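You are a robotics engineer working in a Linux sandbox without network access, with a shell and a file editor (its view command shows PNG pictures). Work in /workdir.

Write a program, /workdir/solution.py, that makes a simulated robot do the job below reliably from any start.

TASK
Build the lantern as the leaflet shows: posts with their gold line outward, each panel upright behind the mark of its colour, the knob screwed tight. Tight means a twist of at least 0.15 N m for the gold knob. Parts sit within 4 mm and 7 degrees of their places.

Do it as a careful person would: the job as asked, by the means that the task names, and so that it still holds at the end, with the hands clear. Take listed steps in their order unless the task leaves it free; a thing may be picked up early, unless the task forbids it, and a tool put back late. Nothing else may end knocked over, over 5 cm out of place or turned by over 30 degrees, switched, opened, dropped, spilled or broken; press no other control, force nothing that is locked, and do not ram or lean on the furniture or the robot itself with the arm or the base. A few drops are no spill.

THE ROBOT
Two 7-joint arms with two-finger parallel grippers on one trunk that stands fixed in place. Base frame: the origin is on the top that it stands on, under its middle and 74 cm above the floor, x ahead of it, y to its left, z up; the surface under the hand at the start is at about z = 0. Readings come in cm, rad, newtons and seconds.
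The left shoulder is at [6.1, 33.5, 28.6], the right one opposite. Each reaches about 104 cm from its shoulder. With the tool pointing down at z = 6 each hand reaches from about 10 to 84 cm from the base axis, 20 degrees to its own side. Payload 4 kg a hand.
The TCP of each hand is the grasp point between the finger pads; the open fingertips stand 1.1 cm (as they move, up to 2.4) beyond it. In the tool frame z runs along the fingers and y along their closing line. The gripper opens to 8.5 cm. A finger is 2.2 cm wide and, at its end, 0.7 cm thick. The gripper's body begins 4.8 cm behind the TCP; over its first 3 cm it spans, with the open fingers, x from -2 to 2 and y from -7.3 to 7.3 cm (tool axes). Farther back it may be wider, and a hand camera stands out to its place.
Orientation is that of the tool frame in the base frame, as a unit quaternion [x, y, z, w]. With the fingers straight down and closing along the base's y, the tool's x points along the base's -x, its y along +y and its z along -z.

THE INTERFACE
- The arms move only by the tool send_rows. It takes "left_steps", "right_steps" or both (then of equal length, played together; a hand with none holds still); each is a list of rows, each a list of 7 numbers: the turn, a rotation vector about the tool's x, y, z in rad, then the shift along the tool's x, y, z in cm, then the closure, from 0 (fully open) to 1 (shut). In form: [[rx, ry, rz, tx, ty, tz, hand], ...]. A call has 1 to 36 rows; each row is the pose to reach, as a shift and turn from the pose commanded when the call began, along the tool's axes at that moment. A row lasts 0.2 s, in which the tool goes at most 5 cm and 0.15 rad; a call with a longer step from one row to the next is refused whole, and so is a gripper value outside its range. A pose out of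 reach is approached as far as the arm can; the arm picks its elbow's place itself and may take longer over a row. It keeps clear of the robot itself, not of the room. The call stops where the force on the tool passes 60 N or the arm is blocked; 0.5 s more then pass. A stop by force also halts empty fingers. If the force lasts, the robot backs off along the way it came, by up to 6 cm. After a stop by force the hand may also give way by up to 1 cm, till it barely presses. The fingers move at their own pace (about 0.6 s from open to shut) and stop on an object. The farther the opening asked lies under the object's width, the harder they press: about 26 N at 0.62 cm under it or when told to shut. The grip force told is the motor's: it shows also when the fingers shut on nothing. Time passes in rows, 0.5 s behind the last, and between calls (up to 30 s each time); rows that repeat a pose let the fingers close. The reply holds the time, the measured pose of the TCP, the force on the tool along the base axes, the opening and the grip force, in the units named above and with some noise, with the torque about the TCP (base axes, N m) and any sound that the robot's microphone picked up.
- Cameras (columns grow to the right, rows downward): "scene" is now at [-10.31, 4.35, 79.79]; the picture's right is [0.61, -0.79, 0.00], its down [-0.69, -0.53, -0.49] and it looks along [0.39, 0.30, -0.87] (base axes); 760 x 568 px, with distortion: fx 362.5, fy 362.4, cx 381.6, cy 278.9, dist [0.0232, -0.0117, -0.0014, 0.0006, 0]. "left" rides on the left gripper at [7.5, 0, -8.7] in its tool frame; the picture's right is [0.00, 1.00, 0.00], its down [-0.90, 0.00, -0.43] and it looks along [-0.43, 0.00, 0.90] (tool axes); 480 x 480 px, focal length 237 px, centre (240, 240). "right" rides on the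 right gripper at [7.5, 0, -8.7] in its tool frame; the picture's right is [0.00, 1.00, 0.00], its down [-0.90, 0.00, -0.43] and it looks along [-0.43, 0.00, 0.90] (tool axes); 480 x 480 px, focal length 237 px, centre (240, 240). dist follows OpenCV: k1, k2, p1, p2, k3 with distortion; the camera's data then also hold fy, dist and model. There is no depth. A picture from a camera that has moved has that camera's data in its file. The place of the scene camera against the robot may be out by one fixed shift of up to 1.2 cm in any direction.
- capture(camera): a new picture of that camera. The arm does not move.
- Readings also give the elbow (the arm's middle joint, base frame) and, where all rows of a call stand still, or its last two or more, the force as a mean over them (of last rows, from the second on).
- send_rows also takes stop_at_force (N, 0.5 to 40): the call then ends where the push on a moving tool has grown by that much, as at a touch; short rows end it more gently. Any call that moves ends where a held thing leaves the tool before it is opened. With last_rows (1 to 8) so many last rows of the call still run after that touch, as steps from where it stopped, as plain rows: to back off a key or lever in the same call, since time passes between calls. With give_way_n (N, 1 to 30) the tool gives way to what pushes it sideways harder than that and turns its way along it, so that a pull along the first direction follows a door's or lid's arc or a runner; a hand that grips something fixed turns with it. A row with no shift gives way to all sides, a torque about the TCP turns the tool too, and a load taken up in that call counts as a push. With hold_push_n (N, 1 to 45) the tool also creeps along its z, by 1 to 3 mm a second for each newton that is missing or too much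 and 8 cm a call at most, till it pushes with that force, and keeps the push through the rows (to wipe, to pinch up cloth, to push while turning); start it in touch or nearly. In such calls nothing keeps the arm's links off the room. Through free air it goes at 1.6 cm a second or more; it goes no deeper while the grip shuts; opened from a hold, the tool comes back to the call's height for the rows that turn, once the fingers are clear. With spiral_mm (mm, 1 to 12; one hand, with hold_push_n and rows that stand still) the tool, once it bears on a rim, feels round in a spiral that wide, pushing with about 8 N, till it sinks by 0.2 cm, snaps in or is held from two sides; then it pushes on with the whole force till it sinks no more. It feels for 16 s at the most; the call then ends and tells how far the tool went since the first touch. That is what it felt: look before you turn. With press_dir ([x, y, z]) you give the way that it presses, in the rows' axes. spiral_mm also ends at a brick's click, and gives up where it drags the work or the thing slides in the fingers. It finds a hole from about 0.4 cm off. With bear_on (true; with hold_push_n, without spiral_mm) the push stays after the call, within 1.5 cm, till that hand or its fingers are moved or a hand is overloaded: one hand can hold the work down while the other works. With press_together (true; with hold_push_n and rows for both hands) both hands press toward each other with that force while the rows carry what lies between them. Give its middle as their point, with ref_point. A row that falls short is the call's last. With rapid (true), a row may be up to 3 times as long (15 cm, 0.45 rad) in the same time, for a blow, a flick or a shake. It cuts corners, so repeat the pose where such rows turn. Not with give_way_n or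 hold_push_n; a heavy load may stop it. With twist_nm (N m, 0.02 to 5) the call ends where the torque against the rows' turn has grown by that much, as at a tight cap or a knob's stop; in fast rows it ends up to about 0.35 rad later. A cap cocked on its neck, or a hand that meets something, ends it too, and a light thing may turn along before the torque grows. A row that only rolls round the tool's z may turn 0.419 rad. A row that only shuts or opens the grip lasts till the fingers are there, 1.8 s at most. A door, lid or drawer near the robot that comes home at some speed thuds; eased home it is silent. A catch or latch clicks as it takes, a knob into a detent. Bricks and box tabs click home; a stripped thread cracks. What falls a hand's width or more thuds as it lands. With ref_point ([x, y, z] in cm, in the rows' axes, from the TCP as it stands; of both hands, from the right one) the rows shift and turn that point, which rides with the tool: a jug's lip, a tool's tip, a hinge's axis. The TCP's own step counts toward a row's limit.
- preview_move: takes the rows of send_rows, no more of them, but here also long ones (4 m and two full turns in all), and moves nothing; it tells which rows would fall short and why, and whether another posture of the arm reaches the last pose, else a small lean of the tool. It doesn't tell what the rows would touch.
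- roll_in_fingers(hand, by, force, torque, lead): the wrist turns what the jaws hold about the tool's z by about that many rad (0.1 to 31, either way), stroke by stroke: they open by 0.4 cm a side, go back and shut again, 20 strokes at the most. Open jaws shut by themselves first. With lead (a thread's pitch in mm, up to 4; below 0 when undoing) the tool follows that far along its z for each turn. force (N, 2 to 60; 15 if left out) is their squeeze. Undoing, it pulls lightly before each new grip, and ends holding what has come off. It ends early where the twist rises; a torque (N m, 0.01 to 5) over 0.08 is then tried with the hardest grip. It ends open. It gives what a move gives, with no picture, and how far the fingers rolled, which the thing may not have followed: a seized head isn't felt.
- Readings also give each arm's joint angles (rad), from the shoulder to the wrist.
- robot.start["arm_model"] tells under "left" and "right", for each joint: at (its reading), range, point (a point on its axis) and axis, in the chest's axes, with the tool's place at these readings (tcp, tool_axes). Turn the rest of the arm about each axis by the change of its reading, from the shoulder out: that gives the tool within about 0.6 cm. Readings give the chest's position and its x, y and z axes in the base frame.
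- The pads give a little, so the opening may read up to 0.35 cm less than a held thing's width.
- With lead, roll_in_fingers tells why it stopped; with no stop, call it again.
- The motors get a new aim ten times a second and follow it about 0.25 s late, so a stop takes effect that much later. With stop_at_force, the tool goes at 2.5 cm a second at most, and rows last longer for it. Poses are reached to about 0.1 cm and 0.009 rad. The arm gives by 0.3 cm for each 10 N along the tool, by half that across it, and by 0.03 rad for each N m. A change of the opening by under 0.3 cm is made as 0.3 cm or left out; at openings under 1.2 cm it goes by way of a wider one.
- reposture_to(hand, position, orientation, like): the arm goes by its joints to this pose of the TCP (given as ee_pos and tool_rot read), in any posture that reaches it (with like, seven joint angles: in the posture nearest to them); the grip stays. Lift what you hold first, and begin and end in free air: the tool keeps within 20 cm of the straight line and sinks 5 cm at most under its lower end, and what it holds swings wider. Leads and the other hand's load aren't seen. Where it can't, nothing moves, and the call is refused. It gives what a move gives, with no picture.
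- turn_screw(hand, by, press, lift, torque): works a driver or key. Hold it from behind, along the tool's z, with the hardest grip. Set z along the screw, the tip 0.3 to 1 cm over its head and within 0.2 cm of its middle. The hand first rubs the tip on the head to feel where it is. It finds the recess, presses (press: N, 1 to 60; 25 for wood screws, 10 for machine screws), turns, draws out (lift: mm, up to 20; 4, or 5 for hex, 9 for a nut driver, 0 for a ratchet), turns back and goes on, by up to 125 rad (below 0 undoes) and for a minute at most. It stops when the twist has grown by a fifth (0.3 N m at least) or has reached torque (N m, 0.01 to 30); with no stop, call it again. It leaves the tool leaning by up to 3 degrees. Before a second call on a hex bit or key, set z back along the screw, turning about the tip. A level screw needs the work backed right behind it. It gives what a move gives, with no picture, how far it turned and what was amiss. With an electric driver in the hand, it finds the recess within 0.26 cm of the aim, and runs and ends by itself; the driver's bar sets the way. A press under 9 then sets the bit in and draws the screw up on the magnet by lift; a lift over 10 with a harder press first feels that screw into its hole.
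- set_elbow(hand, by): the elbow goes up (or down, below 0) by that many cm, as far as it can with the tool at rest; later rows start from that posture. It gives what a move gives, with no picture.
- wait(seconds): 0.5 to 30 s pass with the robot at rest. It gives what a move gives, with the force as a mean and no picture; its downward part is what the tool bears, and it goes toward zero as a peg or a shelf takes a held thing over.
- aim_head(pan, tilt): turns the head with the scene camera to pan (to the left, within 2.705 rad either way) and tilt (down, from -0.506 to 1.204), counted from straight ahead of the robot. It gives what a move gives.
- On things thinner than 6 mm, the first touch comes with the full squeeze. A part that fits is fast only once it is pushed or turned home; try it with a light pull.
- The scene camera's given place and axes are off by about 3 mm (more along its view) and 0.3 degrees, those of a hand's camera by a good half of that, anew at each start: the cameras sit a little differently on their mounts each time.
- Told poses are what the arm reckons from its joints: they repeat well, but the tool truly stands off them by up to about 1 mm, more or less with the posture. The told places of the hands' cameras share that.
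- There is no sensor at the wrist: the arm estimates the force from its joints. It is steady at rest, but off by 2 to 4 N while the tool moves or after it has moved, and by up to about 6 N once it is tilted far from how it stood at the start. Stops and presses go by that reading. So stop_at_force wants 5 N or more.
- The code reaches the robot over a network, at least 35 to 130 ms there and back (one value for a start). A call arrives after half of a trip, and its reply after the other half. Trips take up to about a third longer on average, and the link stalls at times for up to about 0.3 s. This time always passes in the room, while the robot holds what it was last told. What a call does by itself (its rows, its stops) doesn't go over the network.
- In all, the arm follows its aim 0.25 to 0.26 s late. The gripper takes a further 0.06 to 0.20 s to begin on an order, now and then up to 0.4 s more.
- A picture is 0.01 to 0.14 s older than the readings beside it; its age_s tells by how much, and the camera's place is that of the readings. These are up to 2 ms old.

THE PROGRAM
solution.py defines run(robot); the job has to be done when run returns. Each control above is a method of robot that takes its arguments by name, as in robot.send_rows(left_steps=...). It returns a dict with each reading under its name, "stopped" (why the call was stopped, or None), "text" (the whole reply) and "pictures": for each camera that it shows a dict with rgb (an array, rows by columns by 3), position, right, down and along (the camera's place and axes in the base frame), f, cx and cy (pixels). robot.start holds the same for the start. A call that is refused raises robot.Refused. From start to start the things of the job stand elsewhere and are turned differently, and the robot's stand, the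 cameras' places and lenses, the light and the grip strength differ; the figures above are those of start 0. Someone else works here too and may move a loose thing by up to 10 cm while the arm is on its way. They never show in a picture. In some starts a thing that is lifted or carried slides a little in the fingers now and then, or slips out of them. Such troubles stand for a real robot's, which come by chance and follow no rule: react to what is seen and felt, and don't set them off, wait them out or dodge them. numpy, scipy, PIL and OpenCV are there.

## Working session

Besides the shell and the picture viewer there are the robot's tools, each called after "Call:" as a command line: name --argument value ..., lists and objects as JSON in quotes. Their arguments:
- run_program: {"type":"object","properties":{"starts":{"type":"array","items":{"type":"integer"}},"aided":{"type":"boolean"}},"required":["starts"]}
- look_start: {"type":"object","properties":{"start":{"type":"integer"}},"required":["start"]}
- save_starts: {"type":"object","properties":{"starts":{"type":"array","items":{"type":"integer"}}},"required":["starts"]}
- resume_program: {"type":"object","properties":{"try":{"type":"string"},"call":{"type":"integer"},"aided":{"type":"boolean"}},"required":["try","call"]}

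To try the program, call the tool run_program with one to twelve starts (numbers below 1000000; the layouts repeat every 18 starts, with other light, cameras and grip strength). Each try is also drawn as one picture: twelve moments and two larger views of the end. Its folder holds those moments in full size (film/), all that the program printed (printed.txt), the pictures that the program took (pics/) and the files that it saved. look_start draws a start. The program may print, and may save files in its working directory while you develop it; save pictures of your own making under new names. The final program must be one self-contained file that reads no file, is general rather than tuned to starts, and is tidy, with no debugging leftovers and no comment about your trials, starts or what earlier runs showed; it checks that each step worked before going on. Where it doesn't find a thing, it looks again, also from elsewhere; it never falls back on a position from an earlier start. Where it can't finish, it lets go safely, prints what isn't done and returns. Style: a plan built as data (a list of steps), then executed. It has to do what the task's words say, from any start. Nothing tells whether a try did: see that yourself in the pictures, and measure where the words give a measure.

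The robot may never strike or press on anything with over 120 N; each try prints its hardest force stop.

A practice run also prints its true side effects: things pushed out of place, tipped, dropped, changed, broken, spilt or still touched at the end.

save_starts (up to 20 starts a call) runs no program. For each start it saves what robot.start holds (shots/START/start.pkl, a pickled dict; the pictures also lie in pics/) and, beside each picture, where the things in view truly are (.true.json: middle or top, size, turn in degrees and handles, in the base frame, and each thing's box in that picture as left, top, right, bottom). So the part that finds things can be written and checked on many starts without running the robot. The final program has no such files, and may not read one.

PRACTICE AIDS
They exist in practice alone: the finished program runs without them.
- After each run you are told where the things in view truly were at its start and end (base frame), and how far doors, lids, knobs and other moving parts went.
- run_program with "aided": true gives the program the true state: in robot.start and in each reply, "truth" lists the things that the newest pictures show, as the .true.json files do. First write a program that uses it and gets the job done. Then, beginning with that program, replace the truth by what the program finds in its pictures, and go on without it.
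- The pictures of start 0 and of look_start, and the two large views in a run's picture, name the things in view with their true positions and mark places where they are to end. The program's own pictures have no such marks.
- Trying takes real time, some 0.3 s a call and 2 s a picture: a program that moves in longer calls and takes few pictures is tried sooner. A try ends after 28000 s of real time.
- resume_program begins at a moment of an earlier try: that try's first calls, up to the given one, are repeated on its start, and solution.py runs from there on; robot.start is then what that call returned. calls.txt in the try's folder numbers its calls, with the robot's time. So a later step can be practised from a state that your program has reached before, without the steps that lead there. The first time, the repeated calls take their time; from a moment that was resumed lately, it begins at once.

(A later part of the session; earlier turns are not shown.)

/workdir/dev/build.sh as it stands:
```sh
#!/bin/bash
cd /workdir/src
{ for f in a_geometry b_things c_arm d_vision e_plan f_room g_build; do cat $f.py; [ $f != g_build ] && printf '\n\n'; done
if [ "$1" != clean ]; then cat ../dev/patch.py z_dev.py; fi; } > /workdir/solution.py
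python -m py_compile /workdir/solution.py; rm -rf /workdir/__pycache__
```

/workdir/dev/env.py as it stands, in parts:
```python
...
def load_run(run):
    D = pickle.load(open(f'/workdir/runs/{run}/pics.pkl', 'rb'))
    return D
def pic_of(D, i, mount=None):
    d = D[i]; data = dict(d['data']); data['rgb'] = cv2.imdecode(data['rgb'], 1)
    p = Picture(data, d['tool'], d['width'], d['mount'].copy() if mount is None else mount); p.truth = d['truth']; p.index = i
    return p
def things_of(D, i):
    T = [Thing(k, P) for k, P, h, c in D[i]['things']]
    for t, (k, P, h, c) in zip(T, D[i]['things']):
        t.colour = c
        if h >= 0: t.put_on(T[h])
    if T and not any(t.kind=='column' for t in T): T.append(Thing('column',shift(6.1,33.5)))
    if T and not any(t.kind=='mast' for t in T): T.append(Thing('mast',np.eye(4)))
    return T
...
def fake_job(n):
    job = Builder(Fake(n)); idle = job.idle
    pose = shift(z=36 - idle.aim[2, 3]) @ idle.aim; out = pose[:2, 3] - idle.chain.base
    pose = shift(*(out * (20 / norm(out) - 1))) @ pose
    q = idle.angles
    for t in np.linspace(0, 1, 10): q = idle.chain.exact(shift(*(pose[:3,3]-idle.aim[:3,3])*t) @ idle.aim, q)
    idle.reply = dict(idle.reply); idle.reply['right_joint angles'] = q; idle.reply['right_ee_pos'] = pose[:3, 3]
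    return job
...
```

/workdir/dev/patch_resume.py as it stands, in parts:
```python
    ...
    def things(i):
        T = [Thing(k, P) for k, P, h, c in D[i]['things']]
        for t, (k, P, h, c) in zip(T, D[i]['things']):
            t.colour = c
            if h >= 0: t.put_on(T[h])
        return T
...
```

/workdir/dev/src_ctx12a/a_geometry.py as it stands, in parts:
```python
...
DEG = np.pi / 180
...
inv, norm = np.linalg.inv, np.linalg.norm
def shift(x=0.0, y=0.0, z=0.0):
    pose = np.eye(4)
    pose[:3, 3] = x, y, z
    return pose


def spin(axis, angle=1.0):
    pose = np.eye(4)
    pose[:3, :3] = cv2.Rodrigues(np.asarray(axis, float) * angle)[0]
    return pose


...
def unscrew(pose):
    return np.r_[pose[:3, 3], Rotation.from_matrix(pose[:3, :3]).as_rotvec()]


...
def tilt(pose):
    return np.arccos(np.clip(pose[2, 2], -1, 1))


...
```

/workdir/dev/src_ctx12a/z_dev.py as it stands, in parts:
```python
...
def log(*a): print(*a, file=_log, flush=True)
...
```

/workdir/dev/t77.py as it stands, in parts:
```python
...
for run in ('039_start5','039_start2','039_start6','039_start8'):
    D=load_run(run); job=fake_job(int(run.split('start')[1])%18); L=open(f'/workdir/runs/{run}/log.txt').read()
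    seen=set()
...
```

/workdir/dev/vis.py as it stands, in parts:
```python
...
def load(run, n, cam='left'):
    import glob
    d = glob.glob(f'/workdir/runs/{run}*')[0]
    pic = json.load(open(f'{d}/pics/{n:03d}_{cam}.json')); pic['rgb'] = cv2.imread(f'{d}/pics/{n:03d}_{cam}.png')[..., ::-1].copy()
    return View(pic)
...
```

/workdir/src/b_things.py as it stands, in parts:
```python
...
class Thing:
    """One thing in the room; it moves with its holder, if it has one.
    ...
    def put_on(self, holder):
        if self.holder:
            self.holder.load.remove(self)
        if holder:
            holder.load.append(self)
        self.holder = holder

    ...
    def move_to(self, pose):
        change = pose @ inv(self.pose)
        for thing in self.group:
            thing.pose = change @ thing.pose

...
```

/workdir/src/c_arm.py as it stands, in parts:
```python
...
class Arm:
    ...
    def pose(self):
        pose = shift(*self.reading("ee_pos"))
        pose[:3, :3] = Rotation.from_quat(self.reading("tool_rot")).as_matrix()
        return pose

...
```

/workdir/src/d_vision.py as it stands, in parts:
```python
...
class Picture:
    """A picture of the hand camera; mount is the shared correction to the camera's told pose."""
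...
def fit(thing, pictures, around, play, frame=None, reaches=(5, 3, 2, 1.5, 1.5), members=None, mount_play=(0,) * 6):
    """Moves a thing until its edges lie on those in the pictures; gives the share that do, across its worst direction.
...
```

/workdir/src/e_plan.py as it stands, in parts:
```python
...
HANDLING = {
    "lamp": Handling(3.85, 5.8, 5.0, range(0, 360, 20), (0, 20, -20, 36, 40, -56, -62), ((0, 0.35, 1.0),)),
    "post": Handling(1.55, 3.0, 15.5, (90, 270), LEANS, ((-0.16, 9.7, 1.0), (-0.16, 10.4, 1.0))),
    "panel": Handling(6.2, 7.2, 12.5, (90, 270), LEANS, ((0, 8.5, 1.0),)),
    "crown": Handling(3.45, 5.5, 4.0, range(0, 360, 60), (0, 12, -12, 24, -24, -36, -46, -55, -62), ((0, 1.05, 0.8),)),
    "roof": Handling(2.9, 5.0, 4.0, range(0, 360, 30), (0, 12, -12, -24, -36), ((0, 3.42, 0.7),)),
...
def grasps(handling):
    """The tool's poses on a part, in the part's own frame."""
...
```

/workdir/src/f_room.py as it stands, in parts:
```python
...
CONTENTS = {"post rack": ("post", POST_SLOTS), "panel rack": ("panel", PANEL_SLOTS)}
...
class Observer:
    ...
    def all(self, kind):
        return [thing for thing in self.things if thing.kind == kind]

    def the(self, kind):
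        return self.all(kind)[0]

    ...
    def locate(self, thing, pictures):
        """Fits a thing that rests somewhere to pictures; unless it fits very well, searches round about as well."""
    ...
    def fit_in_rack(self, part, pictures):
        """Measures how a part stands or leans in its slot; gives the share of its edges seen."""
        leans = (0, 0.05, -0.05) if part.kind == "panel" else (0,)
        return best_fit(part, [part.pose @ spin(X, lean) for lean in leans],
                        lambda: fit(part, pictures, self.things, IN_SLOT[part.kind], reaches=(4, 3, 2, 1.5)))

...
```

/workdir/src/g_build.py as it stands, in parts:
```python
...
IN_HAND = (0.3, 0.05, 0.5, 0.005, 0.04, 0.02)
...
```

```bash
cd /workdir; awk '/SET_ASIDE #232/{f=1} /FIND_LOST #328/{c=1} c&&c++>12{exit} f' runs/046_start152/log.txt | grep -vE "^  search|^ moves|(fit|best) (roof|crown|knob|panel rack|foot|lamp)" | cut -c1-170; echo; awk '/SET_ASIDE #449/{f=1} /FIND_LOST #492/{c=1} c&&c++>12{exit} f' runs/046_start161/log.txt | grep -vE "^  search|^ moves|(fit|best) (roof|crown|knob|post rack|foot|lamp)" | cut -c1-170
```

```text
SET_ASIDE #232 post
  fit post [72, 73] s0.80 d [0.00 -0.00 0.01] [-1 -0 -0] z 2.95 T [-0.03 -0.02 -0.09] yaw -0.2 tilt 91/91
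  best post [72, 73] [0.79] d [0.00 -0.00 0.00] [-0 -0 -0] z 2.95 T [-0.03 -0.02 -0.09] yaw -0.2 tilt 91/91
  best post [72, 73] [0.78 0.71 0.66] d [0.00 -0.00 -0.01] [-0 -0 -0] z 2.95 T [-0.03 -0.02 -0.09] yaw -0.3 tilt 91/91
  pinch post t592 w 1.92 lean -55 roll 0
LOWER #251
  best post [75] [0.75 0.74 0.41] d [-6.95 -8.77 -1.98] [-1077 -1562 1702] z 13.42 T [0.10 6.13 -0.12] yaw 0.4 tilt 0/0
   #257 send t626 [51.09 82.66 12.29] e [0.01 -0.04 0.85] F [0 -1 3] w 1.92 TOUCH
EXAMINE #260 post
  fit post [78, 79] s0.78 d [0.08 0.08 0.10] [3 -2 11] z 0.90 T [0.05 -0.05 -0.10] yaw -0.4 tilt 0/0
  best post [78, 79] [1.12 1.05 1.03] d [-0.01 0.01 -0.00] [1 1 5] z 0.89 T [0.05 -0.06 -0.09] yaw -0.7 tilt 0/0
  fit post [78, 79] s0.79 d [-0.00 0.00 0.00] [0 0 -0] z 0.89 T [0.05 -0.06 -0.09] yaw -0.7 tilt 0/0
  fit post rack [81, 82] s0.58 d [-0.03 -0.10 0.00] [0 0 -7] z 0.00 
  fit post rack [81, 82] s0.86 d [-0.04 -0.24 0.00] [0 0 -43] z 0.00 
  best post rack [81, 82] [0.59 0.59] d [-0.00 0.00 0.00] [0 0 1] z 0.00 
  best post rack [81, 82] [0.59 0.35 0.33] d [-0.00 0.00 0.00] [0 0 0] z 0.00 
  best post [81, 82] [0.22] d [-0.05 -0.05 0.00] [0 0 3] z 0.80 T [-0.14 -1.55 0.10] yaw 2.1 tilt 14/0
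  TROUBLE assemble the post is not in its slot
RECOVER #279
  fit post rack [88, 89] s0.71 d [0.01 0.16 0.00] [0 0 7] z 0.00 
  fit post rack [88, 89] s0.89 d [0.11 -0.01 0.00] [0 0 -18] z 0.00 
  fit post rack [88, 89] s0.51 d [-0.13 -0.33 0.00] [0 0 -1] z 0.00 
  fit post rack [88, 89] s0.44 d [-0.01 -0.70 0.00] [0 0 -10] z 0.00 
  fit post rack [88, 89] s0.34 d [-0.17 0.46 0.00] [0 0 119] z 0.00 
  fit post rack [88, 89] s0.24 d [-0.74 -0.20 0.00] [0 0 -24] z 0.00 
  best post rack [88, 89] [0.71 0.71] d [-0.03 -0.03 0.00] [0 0 11] z 0.00 
  best post rack [88, 89] [0.71 0.71 0.71] d [0.00 0.00 0.00] [0 0 -0] z 0.00 
  agree knob 0.17
  agree knob 0.06
  agree knob 0.18
FIND_LOST #296
  agree post 0.28
  agree post 0.04
  agree post -0.01
  agree post 0.26
  agree post 0.22
  agree post 0.16
  agree post 0.16
  best post [92, 93] [0.70 0.65 0.42] d [-0.24 -0.12 -0.02] [-193 5 7] z 0.78 T [0.41 -0.48 0.25] yaw 1.8 tilt 14/11
ASSEMBLE #305 post
  fit post [94, 95] s0.28 d [-0.10 -0.25 -0.05] [0 10 -53] z 0.78 T [0.24 -0.67 0.25] yaw 4.8 tilt 14/11
  best post [94, 95] [0.34] d [0.06 -0.43 -0.08] [-0 -4 19] z 0.78 T [-0.02 -1.03 0.25] yaw 3.7 tilt 14/11
  agree post 0.07
  agree post 0.23
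  best post [94, 95] [0.32 0.28 0.22] d [0.06 -0.12 -0.02] [-0 -12 62] z 0.78 T [-0.12 -1.12 0.25] yaw 0.2 tilt 14/11
  TROUBLE assemble the post is not where it was
RECOVER #311
  fit post rack [101, 102] s0.72 d [-0.00 -0.02 0.00] [0 0 -2] z 0.00 
  fit post rack [101, 102] s0.91 d [0.05 -0.30 0.00] [0 0 -11] z 0.00 
  fit post rack [101, 102] s0.41 d [-0.00 0.31 0.00] [0 0 -12] z 0.00 
  fit post rack [101, 102] s0.37 d [-0.37 0.59 0.00] [0 0 121] z 0.00 
  best post rack [101, 102] [0.72 0.72] d [0.00 -0.04 0.00] [0 0 9] z 0.00 
  best post rack [101, 102] [0.72 0.72 0.72] d [-0.00 0.00 0.00] [0 0 0] z 0.00 
FIND_LOST #328
  agree post 0.08
  agree post 0.29
  agree post -0.01
  agree post 0.27
  agree post 0.19
  agree post 0.29
  agree post 0.17
  agree post 0.12
  agree post 0.24
  agree post 0.13
  best post [105, 106] [1.04 0.68 0.65] d [0.34 -0.09 0.34] [-11 -140 -22] z 1.13 T [-0.05 -0.08 -0.00] yaw 1.4 tilt 14/14

SET_ASIDE #449 panel
  fit panel rack [123, 124] s0.67 d [-0.06 0.50 0.00] [0 0 -1] z 0.00 
  fit panel rack [123, 124] s0.29 d [-0.19 -0.09 0.00] [0 0 -2] z 0.00 
  fit panel rack [123, 124] s0.25 d [0.27 0.02 0.00] [0 0 -32] z 0.00 
  fit panel rack [123, 124] s0.25 d [-0.02 -0.22 0.00] [0 0 28] z 0.00 
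  fit panel rack [123, 124] s0.68 d [-0.52 0.06 0.00] [0 0 -36] z 0.00 
  fit panel rack [123, 124] s0.23 d [-0.06 -0.05 0.00] [0 0 68] z 0.00 
  fit panel rack [123, 124] s0.23 d [0.05 -0.04 0.00] [0 0 18] z 0.00 
  best panel rack [123, 124] [0.67 0.67] d [-0.08 -0.00 0.00] [0 0 2] z 0.00 
  best panel rack [123, 124] [0.67 0.59 0.41] d [-0.00 -0.00 0.00] [0 0 0] z 0.00 
  best panel [123, 124] [0.59 0.58 0.57] d [0.13 -0.03 0.00] [50 -0 0] z 0.60 T [0.02 -0.05 -0.00] yaw -0.2 tilt 3/0
  pinch panel t989 w 6.16 lean 65 roll 0
LOWER #464
  best panel [125] [0.63 0.43 0.39] d [0.06 -8.09 12.25] [-7 -42 3139] z 12.80 T [-0.07 -0.07 0.00] yaw -0.0 tilt 3/2
   #467 send t1010 [21.74 38.40 11.20] e [0.00 -0.05 0.79] F [4 -3 -2] w 6.16 TOUCH
  fit panel rack [126, 127] s0.78 d [0.06 -0.51 0.00] [0 0 1] z 0.00 
  fit panel rack [126, 127] s0.22 d [-0.24 -0.18 0.00] [0 0 36] z 0.00 
  fit panel rack [126, 127] s0.35 d [-0.33 -0.02 0.00] [0 0 8] z 0.00 
  fit panel rack [126, 127] s0.41 d [0.13 -0.13 0.00] [0 0 -36] z 0.00 
  fit panel rack [126, 127] s0.30 d [-0.43 -0.05 0.00] [0 0 -9] z 0.00 
  fit panel rack [126, 127] s0.21 d [-0.07 -0.00 0.00] [0 0 9] z 0.00 
  fit panel rack [126, 127] s0.19 d [0.10 -0.05 0.00] [0 0 -2] z 0.00 
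  best panel rack [126, 127] [0.78 0.38] d [1.28 0.00 0.00] [0 0 -0] z 0.00 
  best panel rack [126, 127] [0.78 0.38 0.35] d [0.00 -0.00 0.00] [0 0 -0] z 0.00 
  best panel [126, 127] [0.38 0.36 0.34] d [0.13 -0.02 -0.00] [52 -0 0] z 0.60 T [-0.20 0.13 0.01] yaw -0.3 tilt 1/3
  TROUBLE set_aside the panel is not in its slot
  TROUBLE assemble the panel is not in its slot
RECOVER #474
  fit panel rack [133, 134] s0.84 d [0.02 0.16 0.00] [0 0 -1] z 0.00 
FIND_LOST #492
  agree panel -0.05
  best panel [137, 138] [1.35 1.33 0.86] d [-0.02 -0.54 -0.02] [-65 3 1] z 0.55 T [-0.05 0.02 0.05] yaw -0.4 tilt 1/1
ASSEMBLE #501 panel
  fit panel rack [140, 141] s0.91 d [-0.07 0.00 0.00] [0 0 -0] z 0.00 
  best panel [140, 141] [0.60 0.58 0.36] d [0.07 -0.03 -0.00] [26 -0 -0] z 0.60 T [-0.17 0.10 0.00] yaw -0.2 tilt 1/2
  pinch panel t1125 w 6.16 lean -25 roll 0
  agree foot 0.21
```

```bash
cd /workdir; rm -rf dev/src_ctx12; cp -r src dev/src_ctx12; dev/build.sh clean; md5sum solution.py; grep -nE "open\(|truth|pickle|import time|print\(" solution.py
```

```text
bab4cf226eddb5ca90c9cb05d5c715ea  solution.py
1969:            print(f"{step.name}: {trouble}")
1979:            print("Not done:", "; ".join(rest.name for rest in PLAN[index:]))
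1981:    print("The lantern is built.")
```

Call:
run_program --starts '[163,164,165,166,167,168]'

```text
start 163: the program ran to its end; ended at 1724 s after 710 calls; force stops 0; side effects: none; picture: runs/047_start163/film.png
truly, at the start (base frame, cm): lantern foot middle [47.2, 51.0, 9.9], turned 131.0 degrees; lantern lamp middle [56.7, 39.3, 2.4], turned 118.0 degrees; lantern post middle [56.0, 83.3, 7.6], turned 126.0 degrees; red lantern panel middle [25.5, 51.9, 6.0], turned -140.0 degrees; lantern post middle [51.6, 80.0, 7.6], turned 126.0 degrees; cream lantern panel middle [19.0, 46.5, 6.0], turned -140.0 degrees; lantern post middle [47.1, 76.8, 7.6], turned 126.0 degrees; red lantern panel middle [28.0, 48.8, 6.0], turned -140.0 degrees; lantern post middle [58.9, 79.2, 7.6], turned 126.0 degrees; cream lantern panel middle [21.6, 43.4, 6.0], turned -140.0 degrees; lantern post middle [54.5, 76.0, 7.6], turned 126.0 degrees; red lantern panel middle [30.6, 45.8, 6.0], turned -140.0 degrees; lantern post middle [50.0, 72.8, 7.6], turned 126.0 degrees; cream lantern panel middle [24.2, 40.4, 6.0], turned -140.0 degrees; lantern crown middle [65.8, 62.8, 1.4], turned -154.0 degrees; lantern roof middle [37.8, 29.0, 2.3], turned -142.0 degrees
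truly, at the end (base frame, cm): lantern foot middle [47.1, 51.0, 9.9], turned 130.0 degrees; lantern post middle [51.7, 45.6, 7.4], turned -49.0 degrees; red lantern panel middle [41.2, 53.1, 7.4], turned -110.0 degrees; lantern post middle [40.1, 49.7, 7.4], turned -170.0 degrees; lantern post middle [42.5, 56.4, 7.4], turned 131.0 degrees; red lantern panel middle [48.2, 44.9, 7.4], turned 11.0 degrees; lantern post middle [44.7, 44.3, 7.4], turned -110.0 degrees; cream lantern panel middle [42.4, 46.9, 7.4], turned -50.0 degrees; lantern crown middle [47.1, 51.0, 14.4], turned -169.0 degrees; lantern roof middle [47.1, 51.0, 16.8], turned -109.0 degrees; gold knob middle [47.1, 51.0, 20.7], turned 167.0 degrees; panel holder middle [24.9, 46.0, 1.1], turned -140.0 degrees; lantern carton middle [43.7, -4.8, 6.0], turned -132.0 degrees; lantern leaflet middle [74.8, 33.5, 13.3], turned -135.0 degrees; post holder middle [52.9, 78.1, 1.1], turned -144.0 degrees
screw the knob tight: the fingers did not close on the knob as expected
The lantern is built.

start 164: the program ran to its end; ended at 1523 s after 628 calls; force stops 0; side effects: none; picture: runs/047_start164/film.png
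truly, at the start (base frame, cm): lantern foot middle [54.1, 48.0, 9.9], turned 44.0 degrees; lantern lamp middle [40.2, 50.8, 2.4], turned -42.0 degrees; lantern post middle [53.3, 82.7, 7.6], turned 139.0 degrees; red lantern panel middle [23.9, 47.3, 6.0], turned -126.0 degrees; lantern post middle [49.7, 78.5, 7.6], turned 139.0 degrees; cream lantern panel middle [19.0, 40.5, 6.0], turned -126.0 degrees; lantern post middle [46.0, 74.4, 7.6], turned 139.0 degrees; red lantern panel middle [27.2, 44.9, 6.0], turned -126.0 degrees; lantern post middle [57.1, 79.4, 7.6], turned 139.0 degrees; cream lantern panel middle [22.2, 38.1, 6.0], turned -126.0 degrees; lantern post middle [53.4, 75.2, 7.6], turned 139.0 degrees; red lantern panel middle [30.4, 42.6, 6.0], turned -126.0 degrees; lantern post middle [49.8, 71.1, 7.6], turned 139.0 degrees; cream lantern panel middle [25.5, 35.8, 6.0], turned -126.0 degrees; lantern crown middle [65.2, 67.3, 1.4], turned -122.0 degrees; lantern roof middle [41.9, 30.8, 2.3], turned 134.0 degrees
truly, at the end (base frame, cm): lantern foot middle [54.1, 48.1, 9.9], turned 44.0 degrees; lantern post middle [49.1, 43.1, 7.4], turned -136.0 degrees; lantern post middle [47.3, 50.0, 7.4], turned 164.0 degrees; cream lantern panel middle [52.5, 42.1, 7.4], turned 164.0 degrees; lantern post middle [55.9, 41.2, 7.4], turned -75.0 degrees; red lantern panel middle [48.1, 46.6, 7.4], turned -76.0 degrees; lantern crown middle [54.2, 48.1, 14.4], turned -136.0 degrees; lantern roof middle [54.1, 48.0, 16.8], turned 104.0 degrees; gold knob middle [54.1, 48.1, 20.7], turned 151.0 degrees; lantern leaflet middle [74.3, 31.7, 13.3], turned -136.0 degrees; lantern carton middle [43.7, -4.8, 6.0], turned -132.0 degrees; post holder middle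 [51.4, 76.9, 1.1], turned -131.0 degrees; panel holder middle [24.9, 41.4, 1.1], turned -126.0 degrees
The lantern is built.

start 165: the program ran to its end; ended at 1434 s after 600 calls; force stops 0; side effects: none; picture: runs/047_start165/film.png
truly, at the start (base frame, cm): lantern foot middle [52.1, 47.7, 9.9], turned 53.0 degrees; lantern lamp middle [58.9, 62.2, 2.4], turned 121.0 degrees; lantern post middle [57.7, 83.1, 7.6], turned 132.0 degrees; red lantern panel middle [25.3, 55.3, 6.0], turned -130.0 degrees; lantern post middle [53.6, 79.4, 7.6], turned 132.0 degrees; cream lantern panel middle [19.9, 48.9, 6.0], turned -130.0 degrees; lantern post middle [49.6, 75.7, 7.6], turned 132.0 degrees; red lantern panel middle [28.4, 52.8, 6.0], turned -130.0 degrees; lantern post middle [61.1, 79.4, 7.6], turned 132.0 degrees; cream lantern panel middle [23.0, 46.3, 6.0], turned -130.0 degrees; lantern post middle [57.0, 75.7, 7.6], turned 132.0 degrees; red lantern panel middle [31.4, 50.2, 6.0], turned -130.0 degrees; lantern post middle [52.9, 72.0, 7.6], turned 132.0 degrees; cream lantern panel middle [26.0, 43.8, 6.0], turned -130.0 degrees; lantern crown middle [71.6, 71.4, 1.4], turned -126.0 degrees; lantern roof middle [29.4, 28.9, 2.3], turned -133.0 degrees
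truly, at the end (base frame, cm): lantern foot middle [52.1, 47.6, 9.9], turned 52.0 degrees; lantern post middle [56.4, 53.2, 7.4], turned 51.0 degrees; lantern post middle [47.8, 42.0, 7.4], turned -128.0 degrees; cream lantern panel middle [47.1, 51.4, 7.4], turned -127.0 degrees; lantern post middle [45.1, 48.5, 7.4], turned 172.0 degrees; lantern post middle [59.1, 46.7, 7.4], turned -7.0 degrees; cream lantern panel middle [51.4, 41.5, 7.4], turned -7.0 degrees; lantern post middle [54.8, 41.1, 7.4], turned -67.0 degrees; red lantern panel middle [46.3, 45.3, 7.4], turned -67.0 degrees; lantern post middle [49.4, 54.2, 7.4], turned 112.0 degrees; lantern crown middle [52.2, 47.6, 14.4], turned -128.0 degrees; lantern roof middle [52.1, 47.6, 16.8], turned -67.0 degrees; gold knob middle [52.1, 47.6, 20.7], turned -65.0 degrees; lantern leaflet middle [69.3, 26.4, 13.3], turned -132.0 degrees; lantern carton middle [43.7, -4.8, 6.0], turned -132.0 degrees; panel holder middle [25.8, 49.4, 1.1], turned -130.0 degrees
The lantern is built.

start 166: the program ran to its end; ended at 2078 s after 925 calls; force stops 0; side effects: none; picture: runs/047_start166/film.png
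truly, at the start (base frame, cm): lantern foot middle [52.7, 44.1, 9.9], turned -147.0 degrees; lantern lamp middle [38.8, 52.9, 2.4], turned -73.0 degrees; lantern post middle [54.7, 78.0, 7.6], turned 126.0 degrees; red lantern panel middle [25.0, 49.6, 6.0], turned -141.0 degrees; lantern post middle [50.2, 74.8, 7.6], turned 126.0 degrees; cream lantern panel middle [18.5, 44.3, 6.0], turned -141.0 degrees; lantern post middle [45.8, 71.5, 7.6], turned 126.0 degrees; red lantern panel middle [27.5, 46.5, 6.0], turned -141.0 degrees; lantern post middle [57.6, 74.0, 7.6], turned 126.0 degrees; cream lantern panel middle [21.0, 41.2, 6.0], turned -141.0 degrees; lantern post middle [53.2, 70.7, 7.6], turned 126.0 degrees; red lantern panel middle [30.0, 43.4, 6.0], turned -141.0 degrees; lantern post middle [48.8, 67.5, 7.6], turned 126.0 degrees; cream lantern panel middle [23.5, 38.1, 6.0], turned -141.0 degrees; lantern crown middle [67.5, 64.7, 1.4], turned -142.0 degrees; lantern roof middle [35.9, 27.8, 2.3], turned -141.0 degrees
truly, at the end (base frame, cm): lantern foot middle [52.6, 44.0, 9.9], turned -145.0 degrees; lantern post middle [53.2, 36.9, 7.4], turned -85.0 degrees; cream lantern panel middle [46.4, 43.5, 7.4], turned 94.0 degrees; lantern post middle [46.2, 47.0, 7.4], turned 155.0 degrees; red lantern panel middle [50.0, 38.3, 7.4], turned -25.0 degrees; lantern post middle [46.8, 40.0, 7.4], turned -146.0 degrees; lantern crown middle [52.6, 44.0, 14.4], turned -145.0 degrees; lantern roof middle [52.5, 44.0, 16.8], turned -86.0 degrees; gold knob middle [52.6, 44.0, 20.7], turned 139.0 degrees; lantern leaflet middle [69.5, 24.5, 13.3], turned -135.0 degrees; lantern carton middle [43.7, -4.8, 6.0], turned -132.0 degrees; panel holder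 middle [24.2, 43.6, 1.1], turned -141.0 degrees; post holder middle [51.6, 72.9, 1.1], turned -143.0 degrees
slide in cream panel 3: the panel is not in its slot
put on the roof: the roof does not go into its place
The lantern is built.

start 167: the program ran to its end; ended at 1689 s after 685 calls; force stops 0; side effects: none; picture: runs/047_start167/film.png
truly, at the start (base frame, cm): lantern foot middle [62.1, 51.7, 9.9], turned -39.0 degrees; lantern lamp middle [49.8, 62.7, 2.4], turned -144.0 degrees; lantern post middle [61.0, 84.0, 7.6], turned 134.0 degrees; red lantern panel middle [30.9, 53.4, 6.0], turned -158.0 degrees; lantern post middle [57.1, 80.2, 7.6], turned 134.0 degrees; cream lantern panel middle [23.1, 50.3, 6.0], turned -158.0 degrees; lantern post middle [53.1, 76.4, 7.6], turned 134.0 degrees; red lantern panel middle [32.4, 49.6, 6.0], turned -158.0 degrees; lantern post middle [64.5, 80.4, 7.6], turned 134.0 degrees; cream lantern panel middle [24.5, 46.5, 6.0], turned -158.0 degrees; lantern post middle [60.5, 76.6, 7.6], turned 134.0 degrees; red lantern panel middle [33.8, 45.9, 6.0], turned -158.0 degrees; lantern post middle [56.6, 72.8, 7.6], turned 134.0 degrees; cream lantern panel middle [26.0, 42.8, 6.0], turned -158.0 degrees; lantern crown middle [73.6, 71.4, 1.4], turned -127.0 degrees; lantern roof middle [40.9, 31.2, 2.3], turned 47.0 degrees
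truly, at the end (base frame, cm): lantern foot middle [62.2, 51.7, 9.9], turned -39.0 degrees; lantern post middle [56.7, 56.2, 7.4], turned 142.0 degrees; lantern post middle [67.6, 47.2, 7.4], turned -39.0 degrees; cream lantern panel middle [56.0, 52.7, 7.4], turned -100.0 degrees; lantern post middle [61.0, 44.7, 7.4], turned -100.0 degrees; red lantern panel middle [58.2, 46.9, 7.4], turned 140.0 degrees; lantern post middle [55.5, 49.2, 7.4], turned -159.0 degrees; lantern crown middle [62.2, 51.6, 14.4], turned 81.0 degrees; lantern roof middle [62.2, 51.7, 16.8], turned 80.0 degrees; gold knob middle [62.2, 51.7, 20.7], turned -174.0 degrees; lantern leaflet middle [79.5, 36.1, 13.3], turned -132.0 degrees; post holder middle [58.7, 78.5, 1.1], turned -136.0 degrees
screw the knob tight: the knob keeps moving
The lantern is built.

start 168: the program ran to its end; ended at 1675 s after 694 calls; force stops 0; side effects: none; picture: runs/047_start168/film.png
truly, at the start (base frame, cm): lantern foot middle [53.4, 48.0, 9.9], turned 1.0 degrees; lantern lamp middle [37.7, 60.4, 2.4], turned -148.0 degrees; lantern post middle [58.9, 84.7, 7.6], turned 122.0 degrees; red lantern panel middle [24.7, 48.7, 6.0], turned -142.0 degrees; lantern post middle [54.2, 81.8, 7.6], turned 122.0 degrees; cream lantern panel middle [18.0, 43.5, 6.0], turned -142.0 degrees; lantern post middle [49.6, 78.8, 7.6], turned 122.0 degrees; red lantern panel middle [27.1, 45.5, 6.0], turned -142.0 degrees; lantern post middle [61.6, 80.5, 7.6], turned 122.0 degrees; cream lantern panel middle [20.5, 40.4, 6.0], turned -142.0 degrees; lantern post middle [56.9, 77.5, 7.6], turned 122.0 degrees; red lantern panel middle [29.6, 42.3, 6.0], turned -142.0 degrees; lantern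 post middle [52.2, 74.6, 7.6], turned 122.0 degrees; cream lantern panel middle [22.9, 37.2, 6.0], turned -142.0 degrees; lantern crown middle [76.4, 64.5, 1.4], turned -131.0 degrees; lantern roof middle [37.7, 22.1, 2.3], turned 43.0 degrees
truly, at the end (base frame, cm): lantern foot middle [53.5, 48.1, 9.9], turned 1.0 degrees; red lantern panel middle [53.5, 41.8, 7.4], turned 1.0 degrees; lantern post middle [46.4, 48.0, 7.4], turned -179.0 degrees; cream lantern panel middle [48.2, 44.9, 7.4], turned 121.0 degrees; lantern post middle [57.1, 42.0, 7.4], turned -59.0 degrees; red lantern panel middle [48.1, 51.1, 7.4], turned -119.0 degrees; lantern post middle [50.1, 41.9, 7.4], turned -119.0 degrees; lantern post middle [49.9, 54.1, 7.4], turned 121.0 degrees; lantern crown middle [53.5, 48.1, 14.4], turned -119.0 degrees; lantern roof middle [53.5, 48.1, 16.8], turned 61.0 degrees; gold knob middle [53.5, 48.1, 20.7], turned -160.0 degrees; lantern leaflet middle [75.6, 32.8, 13.3], turned -141.0 degrees; lantern carton middle [43.7, -4.8, 6.0], turned -132.0 degrees; panel holder middle [23.8, 42.6, 1.1], turned -142.0 degrees
slide in cream panel 3: the panel is not in its slot
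screw the knob tight: the part slipped out of the fingers
The lantern is built.
```

```bash
cd /workdir; ls runs/047_start166 runs/047_start166/film; ls runs/047_start166/pics | wc -l; ls runs/047_start166/pics | tail -5; cat runs/047_start166/printed.txt; awk '{print $4}' runs/047_start166/calls.txt | sort | uniq -c
```

```text
runs/047_start166:
calls.txt
film
film.png
pics
printed.txt
solution.py

runs/047_start166/film:
00_0s.png
01_70s.png
02_133s.png
03_223s.png
04_310s.png
05_484s.png
06_675s.png
07_988s.png
08_1176s.png
09_1449s.png
10_1694s.png
11_2078s.png
418
967_left.png
983_left.json
983_left.png
985_left.json
985_left.png
slide in cream panel 3: the panel is not in its slot
put on the roof: the roof does not go into its place
The lantern is built.
    206 capture
    127 reposture_to
      4 roll_in_fingers
    587 send_rows
```

View /workdir/runs/047_start166/film.png

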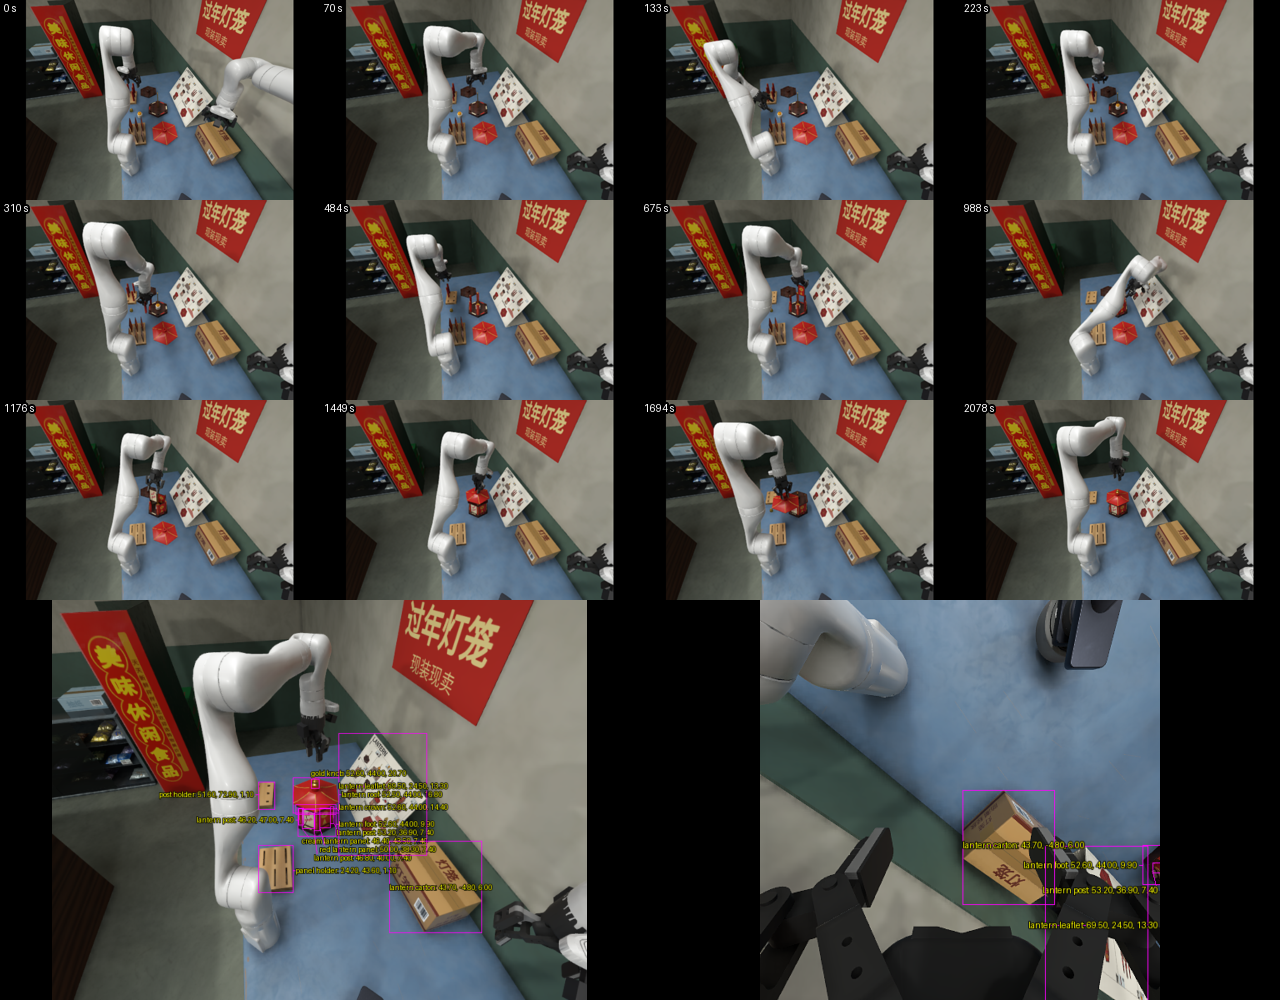

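```bash
cd /workdir; awk '$2>1290 && $2<1800 && $4=="capture"{printf "%s:%s ",$1,$2}' runs/047_start166/calls.txt; echo; cat runs/047_start166/pics/985_left.json | head -c 700; ls runs/047_start166/pics | grep left.png | sed -n 150,200p | tr '\n' ' '
```

```text
647:1377.6 649:1379.4 654:1396.2 656:1398.0 664:1412.3 666:1415.0 669:1419.5 671:1425.0 781:1605.1 791:1629.9 793:1632.2 795:1634.9 797:1637.2 799:1639.9 801:1642.8 803:1646.2 807:1672.4 809:1674.1 817:1690.7 819:1693.9 822:1698.2 824:1703.7 826:1706.8 834:1729.9 836:1732.0 841:1745.7 843:1747.4 850:1764.9 856:1774.2 858:1775.9 863:1787.0 865:1788.8 
{"position": [59.97, 48.04, 38.09], "right": [-0.272, -0.962, 0.023], "down": [-0.8614, 0.254, 0.4398], "along": [-0.4289, 0.0998, -0.8979], "f": 237.0, "cx": 240.0, "cy": 240.0, "age_s": 0.042}585_left.png 587_left.png 590_left.png 592_left.png 595_left.png 604_left.png 606_left.png 611_left.png 613_left.png 622_left.png 624_left.png 627_left.png 629_left.png 631_left.png 702_left.png 704_left.png 709_left.png 711_left.png 719_left.png 721_left.png 724_left.png 726_left.png 838_left.png 849_left.png 851_left.png 853_left.png 855_left.png 857_left.png 859_left.png 861_left.png 865_left.png 867_left.png 875_left.png 878_left.png 881_left.png 883_left.png 885_left.png 893_left.png 895_left.png 900_left.png 902_left.png 909_left.png 915_left.png 917_left.png 923_left.png 925_left.png 935_left.png 941_left.png 943_left.png 948_left.png 950_left.png 
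```

```bash
cd /workdir; python - <<'E'
import cv2,numpy as np,json
ims=[]
for n in (709,719,721,724,726,838,875,878,881,883,885,893):
    im=cv2.imread(f'/workdir/runs/047_start166/pics/{n}_left.png'); im=cv2.resize(im,(400,400)); cv2.putText(im,str(n),(5,20),0,0.7,(0,255,255),2); ims.append(im)
    print(n,json.load(open(f'/workdir/runs/047_start166/pics/{n}_left.json'))['position'])
cv2.imwrite('/workdir/dev/o.png',np.vstack([np.hstack(ims[i:i+4]) for i in range(0,12,4)]))
E
sed -n 655,690p runs/047_start166/calls.txt | tr '\n' ';'
```

```text
709 [45.96, 23.95, 19.85]
719 [60.89, 39.6, 34.91]
721 [66.86, 54.54, 34.94]
724 [54.84, 24.56, 34.96]
726 [60.87, 39.5, 34.91]
838 [44.75, 24.39, 16.9]
875 [56.51, 52.51, 35.02]
878 [41.55, 52.5, 34.97]
881 [41.58, 58.47, 35.0]
883 [56.57, 52.52, 34.97]
885 [41.52, 37.56, 34.94]
893 [57.48, 53.74, 34.33]
655 1397.9 s send_rows;656 1398.0 s capture;657 1399.4 s send_rows;658 1403.1 s send_rows;659 1404.9 s send_rows;660 1406.2 s send_rows;661 1407.2 s send_rows;662 1410.1 s reposture_to;663 1412.2 s reposture_to;664 1412.3 s capture;665 1414.9 s send_rows;666 1415.0 s capture;667 1417.2 s send_rows;668 1419.4 s send_rows;669 1419.5 s capture;670 1421.8 s send_rows;671 1425.0 s capture;672 1426.4 s send_rows;673 1434.2 s send_rows;674 1438.4 s send_rows;675 1439.3 s send_rows;676 1440.3 s send_rows;677 1442.2 s send_rows;678 1443.2 s send_rows;679 1444.1 s send_rows;680 1446.8 s send_rows;681 1447.8 s send_rows;682 1448.7 s send_rows;683 1452.6 s send_rows;684 1453.6 s send_rows;685 1454.5 s send_rows;686 1457.3 s send_rows;687 1458.3 s send_rows;688 1459.2 s send_rows;689 1462.0 s send_rows;690 1463.0 s send_rows;
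```

View /workdir/dev/o.png

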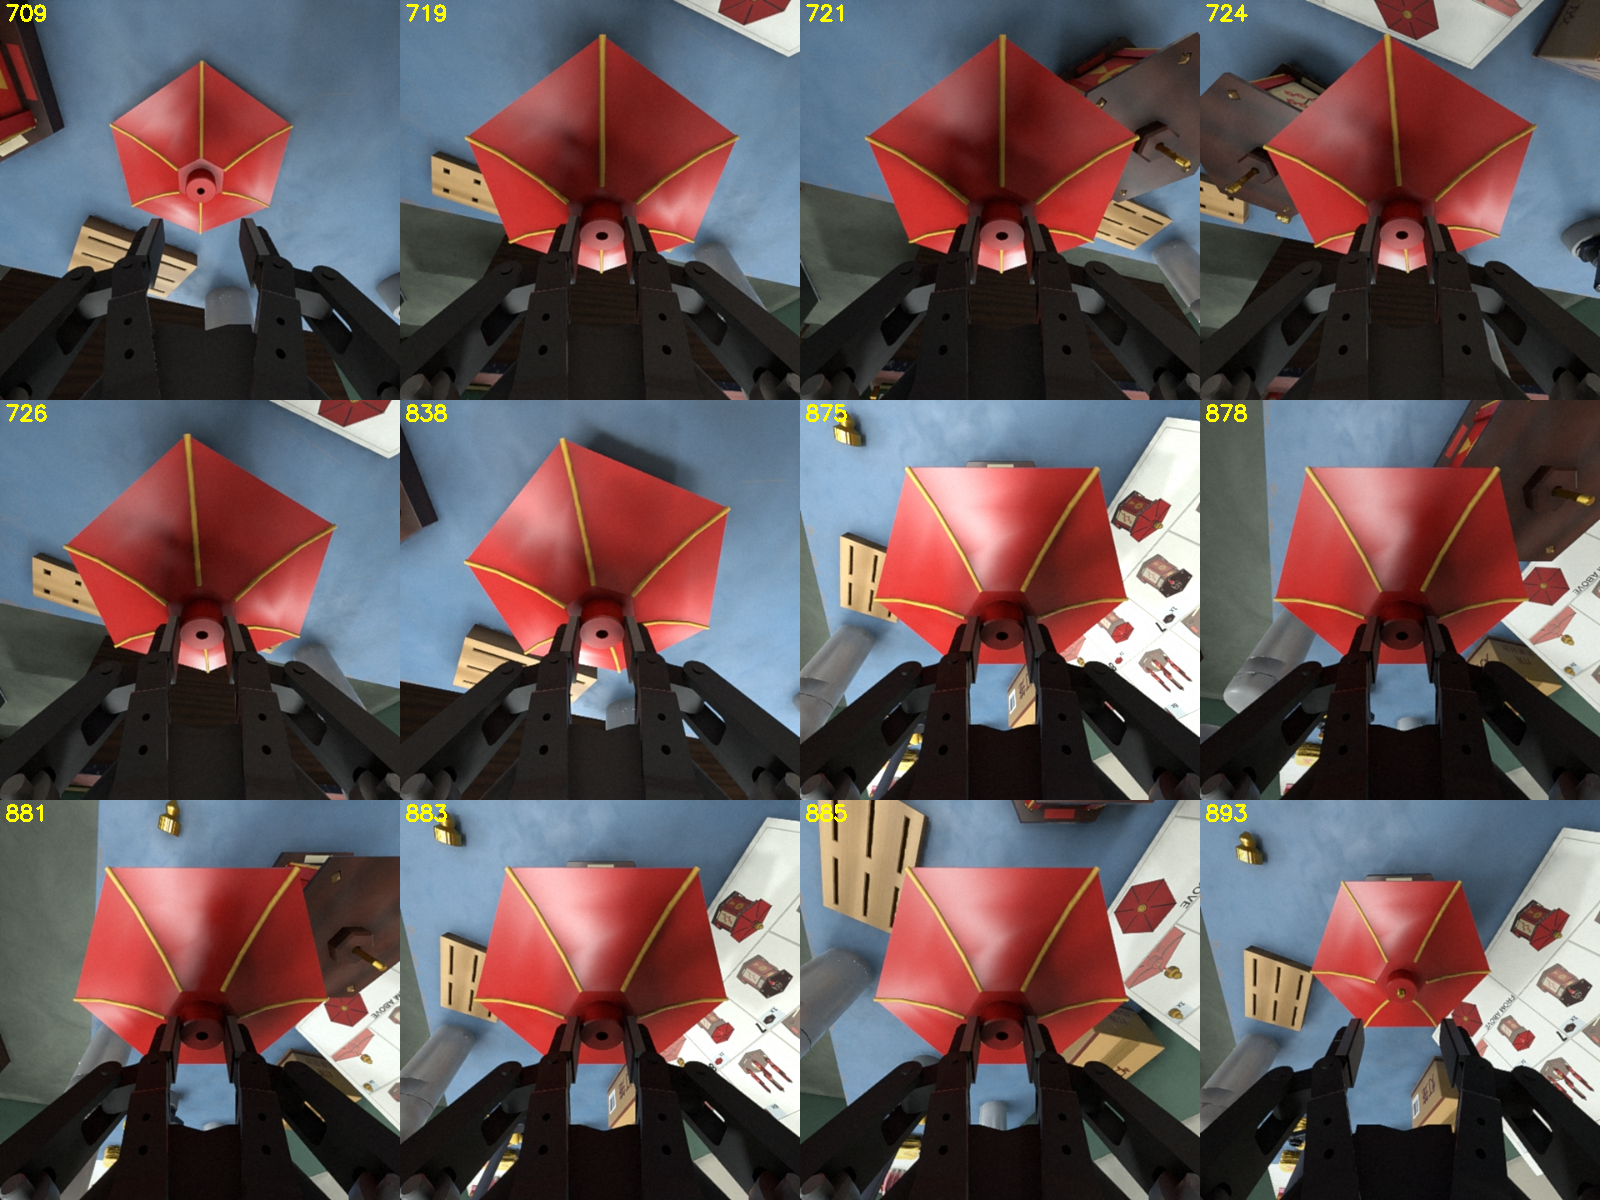

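```bash
cd /workdir; cat > dev/t78.py <<'E'
exec(open('/workdir/dev/env.py').read())
D=load_run('046_start158'); eye=pic_of(D,20).eye; del D
def raw(run,n,width,mount):
    d=json.load(open(f'/workdir/runs/{run}/pics/{n}_left.json')); d['rgb']=cv2.imread(f'/workdir/runs/{run}/pics/{n}_left.png')[...,::-1]
    T=shift(*d['position']); T[:3,:3]=Rotation.from_matrix(np.array([d['right'],d['down'],d['along']]).T).as_matrix()
    return Picture(d,T@inv(eye),width,mount), T@inv(eye)
if __name__=='__main__':
  mount=np.zeros(6); p,tool=raw('047_start166',719,2.9,mount)
  lean=round(np.degrees(np.arccos(-tool[2,2])))
  g=[g.pose for g in grasps(HANDLING['roof']) if tilt(tool@inv(g.pose))<0.03][0]; print(lean)
  part=Thing('roof',tool@inv(g)); 
  print(fit(part,[p],[part],IN_HAND,tool),unscrew(g@inv(tool)@part.pose)); held=inv(tool)@part.pose
  for n in (721,724,726,838):
    p,tool=raw('047_start166',n,2.9,mount); before=tool@held
    for a in (0,-4,4,-8,8,-12,12):
        part.move_to(before@spin(Z,a*DEG)); s=fit(part,[p],[part],IN_HAND,tool,reaches=(5,3,2,1.5)); c=unscrew(inv(before)@part.pose)
        print(n,a,'%.2f'%s,c[:3].round(2),np.degrees(c[3:]).round(1))
E
python dev/t78.py
```

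```text
12
0.8521739130434782 [-0.073  0.094 -0.3    0.005 -0.005  0.004]
721 0 0.83 [-0.01  0.02 -0.  ] [-0.  -0.1 -0. ]
721 -4 0.87 [-0.01  0.02 -0.  ] [-0.4 -0.  -0.2]
721 4 0.65 [-0.    0.01  0.  ] [ 0.4 -0.   0.3]
721 -8 0.30 [-0.02 -0.    0.06] [-0.1  0.7 -7.9]
721 8 0.27 [0.02 0.01 0.01] [0.  0.8 7.9]
721 -12 0.24 [0.03 0.02 0.18] [  0.1  -0.7 -11.8]
721 12 0.26 [-0.02  0.04  0.12] [ 0.3  0.4 11.3]
724 0 0.79 [-0.05 -0.   -0.  ] [-0.5 -0.2  4. ]
724 -4 0.28 [-0.06 -0.02  0.05] [-0.1  0.3 -3.5]
724 4 0.85 [-0.05 -0.01 -0.01] [-0.1 -0.2  4.1]
724 -8 0.18 [-0.    0.02  0.09] [-0.  -0.3 -7.6]
724 8 0.71 [-0.04 -0.04 -0.  ] [ 0.3 -0.1  4.6]
724 -12 0.21 [-0.06 -0.01  0.02] [ -0.1   0.8 -12.2]
724 12 0.22 [0.07 0.01 0.05] [-0.  -0.6 11.9]
726 0 0.81 [-0.04  0.    0.  ] [-0.5 -0.1  4. ]
726 -4 0.27 [-0.06  0.02 -0.02] [-0.1  1.4 -3.8]
726 4 0.80 [-0.04 -0.01 -0.02] [-0.1 -0.3  4.2]
726 -8 0.27 [-0.03  0.   -0.02] [-0.1  1.  -7.9]
726 8 0.73 [-0.03 -0.03 -0.02] [ 0.3 -0.3  4.6]
726 -12 0.22 [ 0.14  0.01 -0.11] [ -0.   -0.1 -11.9]
726 12 0.27 [0.05 0.04 0.08] [ 0.2 -0.6 11.1]
838 0 0.26 [-0.03 -0.01 -0.08] [-0.2  0.5  0.8]
838 -4 0.28 [-0.02  0.03 -0.03] [ 0.1 -0.1 -4.3]
838 4 0.29 [-0.   -0.03 -0.08] [-0.4  0.3  6. ]
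838 -8 0.21 [-0.03  0.01 -0.  ] [ 0.  -0.3 -8.1]
838 8 0.85 [-0.07  0.   -0.03] [-0.4 -1.2 11.1]
838 -12 0.20 [-0.04 -0.03 -0.05] [ -0.2   0.4 -11.5]
838 12 0.85 [-0.06 -0.   -0.04] [-0.2 -1.2 11.2]
```

```bash
cd /workdir; grep -hE "^  best panel .* z 0.60" runs/03[1-7]*/log.txt runs/04[56]*/log.txt | awk '{gsub(/\[/,"",$5); gsub(/\]/,"",$5); printf "%.1f\n",$5-0.05}' | sort -n | uniq -c | tr '\n' ';'; echo; grep -hE "^  best post \[.* z 0.80" runs/03[1-7]*/log.txt runs/04[56]*/log.txt | awk '{gsub(/\[/,"",$5); gsub(/\]/,"",$5); printf "%.1f\n",$5-0.05}' | sort -n | uniq -c | tr '\n' ';'
cat > dev/t79.py <<'E'
exec(open('/workdir/dev/env.py').read())
import re
for run in ('046_start161','046_start162','045_start156'):
    D=load_run(run); job=fake_job(int(run.split('start')[1])%18); out=[]
    for m in re.finditer(r'best (panel|post) \[(\d+), (\d+)\].* z 0.[68]0',open(f'/workdir/runs/{run}/log.txt').read()):
        kind,i,j=m[1],int(m[2]),int(m[3])
        if i<18: continue
        job.mount[:]=D[j]['mount']; job.things=things_of(D,j); pics=[pic_of(D,k,job.mount) for k in (i,j)]
        rack=job.the(kind+' rack'); job.locate(rack,pics)
        for slot in CONTENTS[rack.kind][1]:
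            P=rack.pose@slot
            if all(norm(P[:3,3]-t.place)>1.5 for t in rack.load) and norm(P[:2,3]-D[i]['tool'][:2,3])<9:
                t=Thing(kind,P,rack); t.colour='red' if kind=='panel' else None; job.things.append(t); out.append(kind[:2]+'%.2f'%job.fit_in_rack(t,pics)); job.things.pop(); t.put_on(None)
    print(run,*sorted(out),flush=True)
E
timeout 500 python dev/t79.py
python - <<'E'
import cv2,numpy as np,json,glob,os
L=[l.split() for l in open('/workdir/runs/047_start167/calls.txt')]
print([ (l[0],l[1]) for l in L if l[3]=='capture'][-50:])
print(sorted(int(os.path.basename(p).split('_')[0]) for p in glob.glob('/workdir/runs/047_start167/pics/*left.png'))[-50:])
E
```

```text
      1 0.3;      5 0.4;      9 0.5;     35 0.6;    114 0.7;    164 0.8;     54 0.9;
      1 0.2;      1 0.4;      7 0.5;    112 0.6;     52 0.7;      5 0.8;      4 0.9;     30 1.0;     71 1.1;     71 1.2;     25 1.3;      2 1.4;046_start161 pa0.15 pa0.15 pa0.23 pa0.23 pa0.24 po0.03 po0.23 po0.24 po0.25 po0.25 po0.27 po0.28 po0.29 po0.30 po0.31
046_start162 pa0.18 pa0.19 pa0.19 pa0.20 pa0.20 pa0.22 pa0.22 pa0.23 pa0.34 po0.18 po0.22 po0.24 po0.24 po0.28 po0.30 po0.35 po0.35 po0.37 po0.44
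045_start156 pa0.07 pa0.11 pa0.11 pa0.13 pa0.14 pa0.15 pa0.16 pa0.16 pa0.17 pa0.19 pa0.20 pa0.21 pa0.21 pa0.21 pa0.23 pa0.24 pa0.24 pa0.29 po0.21 po0.21 po0.23 po0.23 po0.26 po0.28 po0.32
[('491', '1056.9'), ('493', '1061.0'), ('495', '1063.5'), ('504', '1091.5'), ('506', '1093.3'), ('512', '1109.6'), ('514', '1111.3'), ('522', '1131.5'), ('524', '1134.8'), ('527', '1139.5'), ('529', '1145.1'), ('531', '1148.3'), ('540', '1175.0'), ('542', '1177.0'), ('547', '1187.8'), ('549', '1189.7'), ('557', '1204.4'), ('559', '1207.6'), ('562', '1213.1'), ('564', '1218.4'), ('566', '1221.2'), ('574', '1243.8'), ('576', '1245.5'), ('581', '1266.3'), ('583', '1268.1'), ('590', '1284.9'), ('592', '1286.6'), ('598', '1303.8'), ('600', '1305.6'), ('607', '1330.2'), ('609', '1332.6'), ('611', '1335.4'), ('613', '1337.7'), ('615', '1340.5'), ('617', '1343.5'), ('619', '1346.5'), ('624', '1373.2'), ('626', '1375.1'), ('635', '1397.5'), ('641', '1407.1'), ('643', '1408.9'), ('648', '1428.5'), ('650', '1430.2'), ('658', '1456.4'), ('660', '1458.4'), ('663', '1461.6'), ('665', '1467.0'), ('667', '1469.0'), ('681', '1682.3'), ('683', '1684.0')]
[541, 543, 545, 555, 557, 563, 565, 573, 575, 578, 580, 582, 592, 594, 599, 601, 609, 611, 615, 617, 619, 627, 629, 634, 636, 644, 646, 652, 654, 661, 663, 665, 667, 669, 671, 673, 679, 681, 690, 696, 698, 704, 706, 714, 716, 719, 721, 723, 739, 741]
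```

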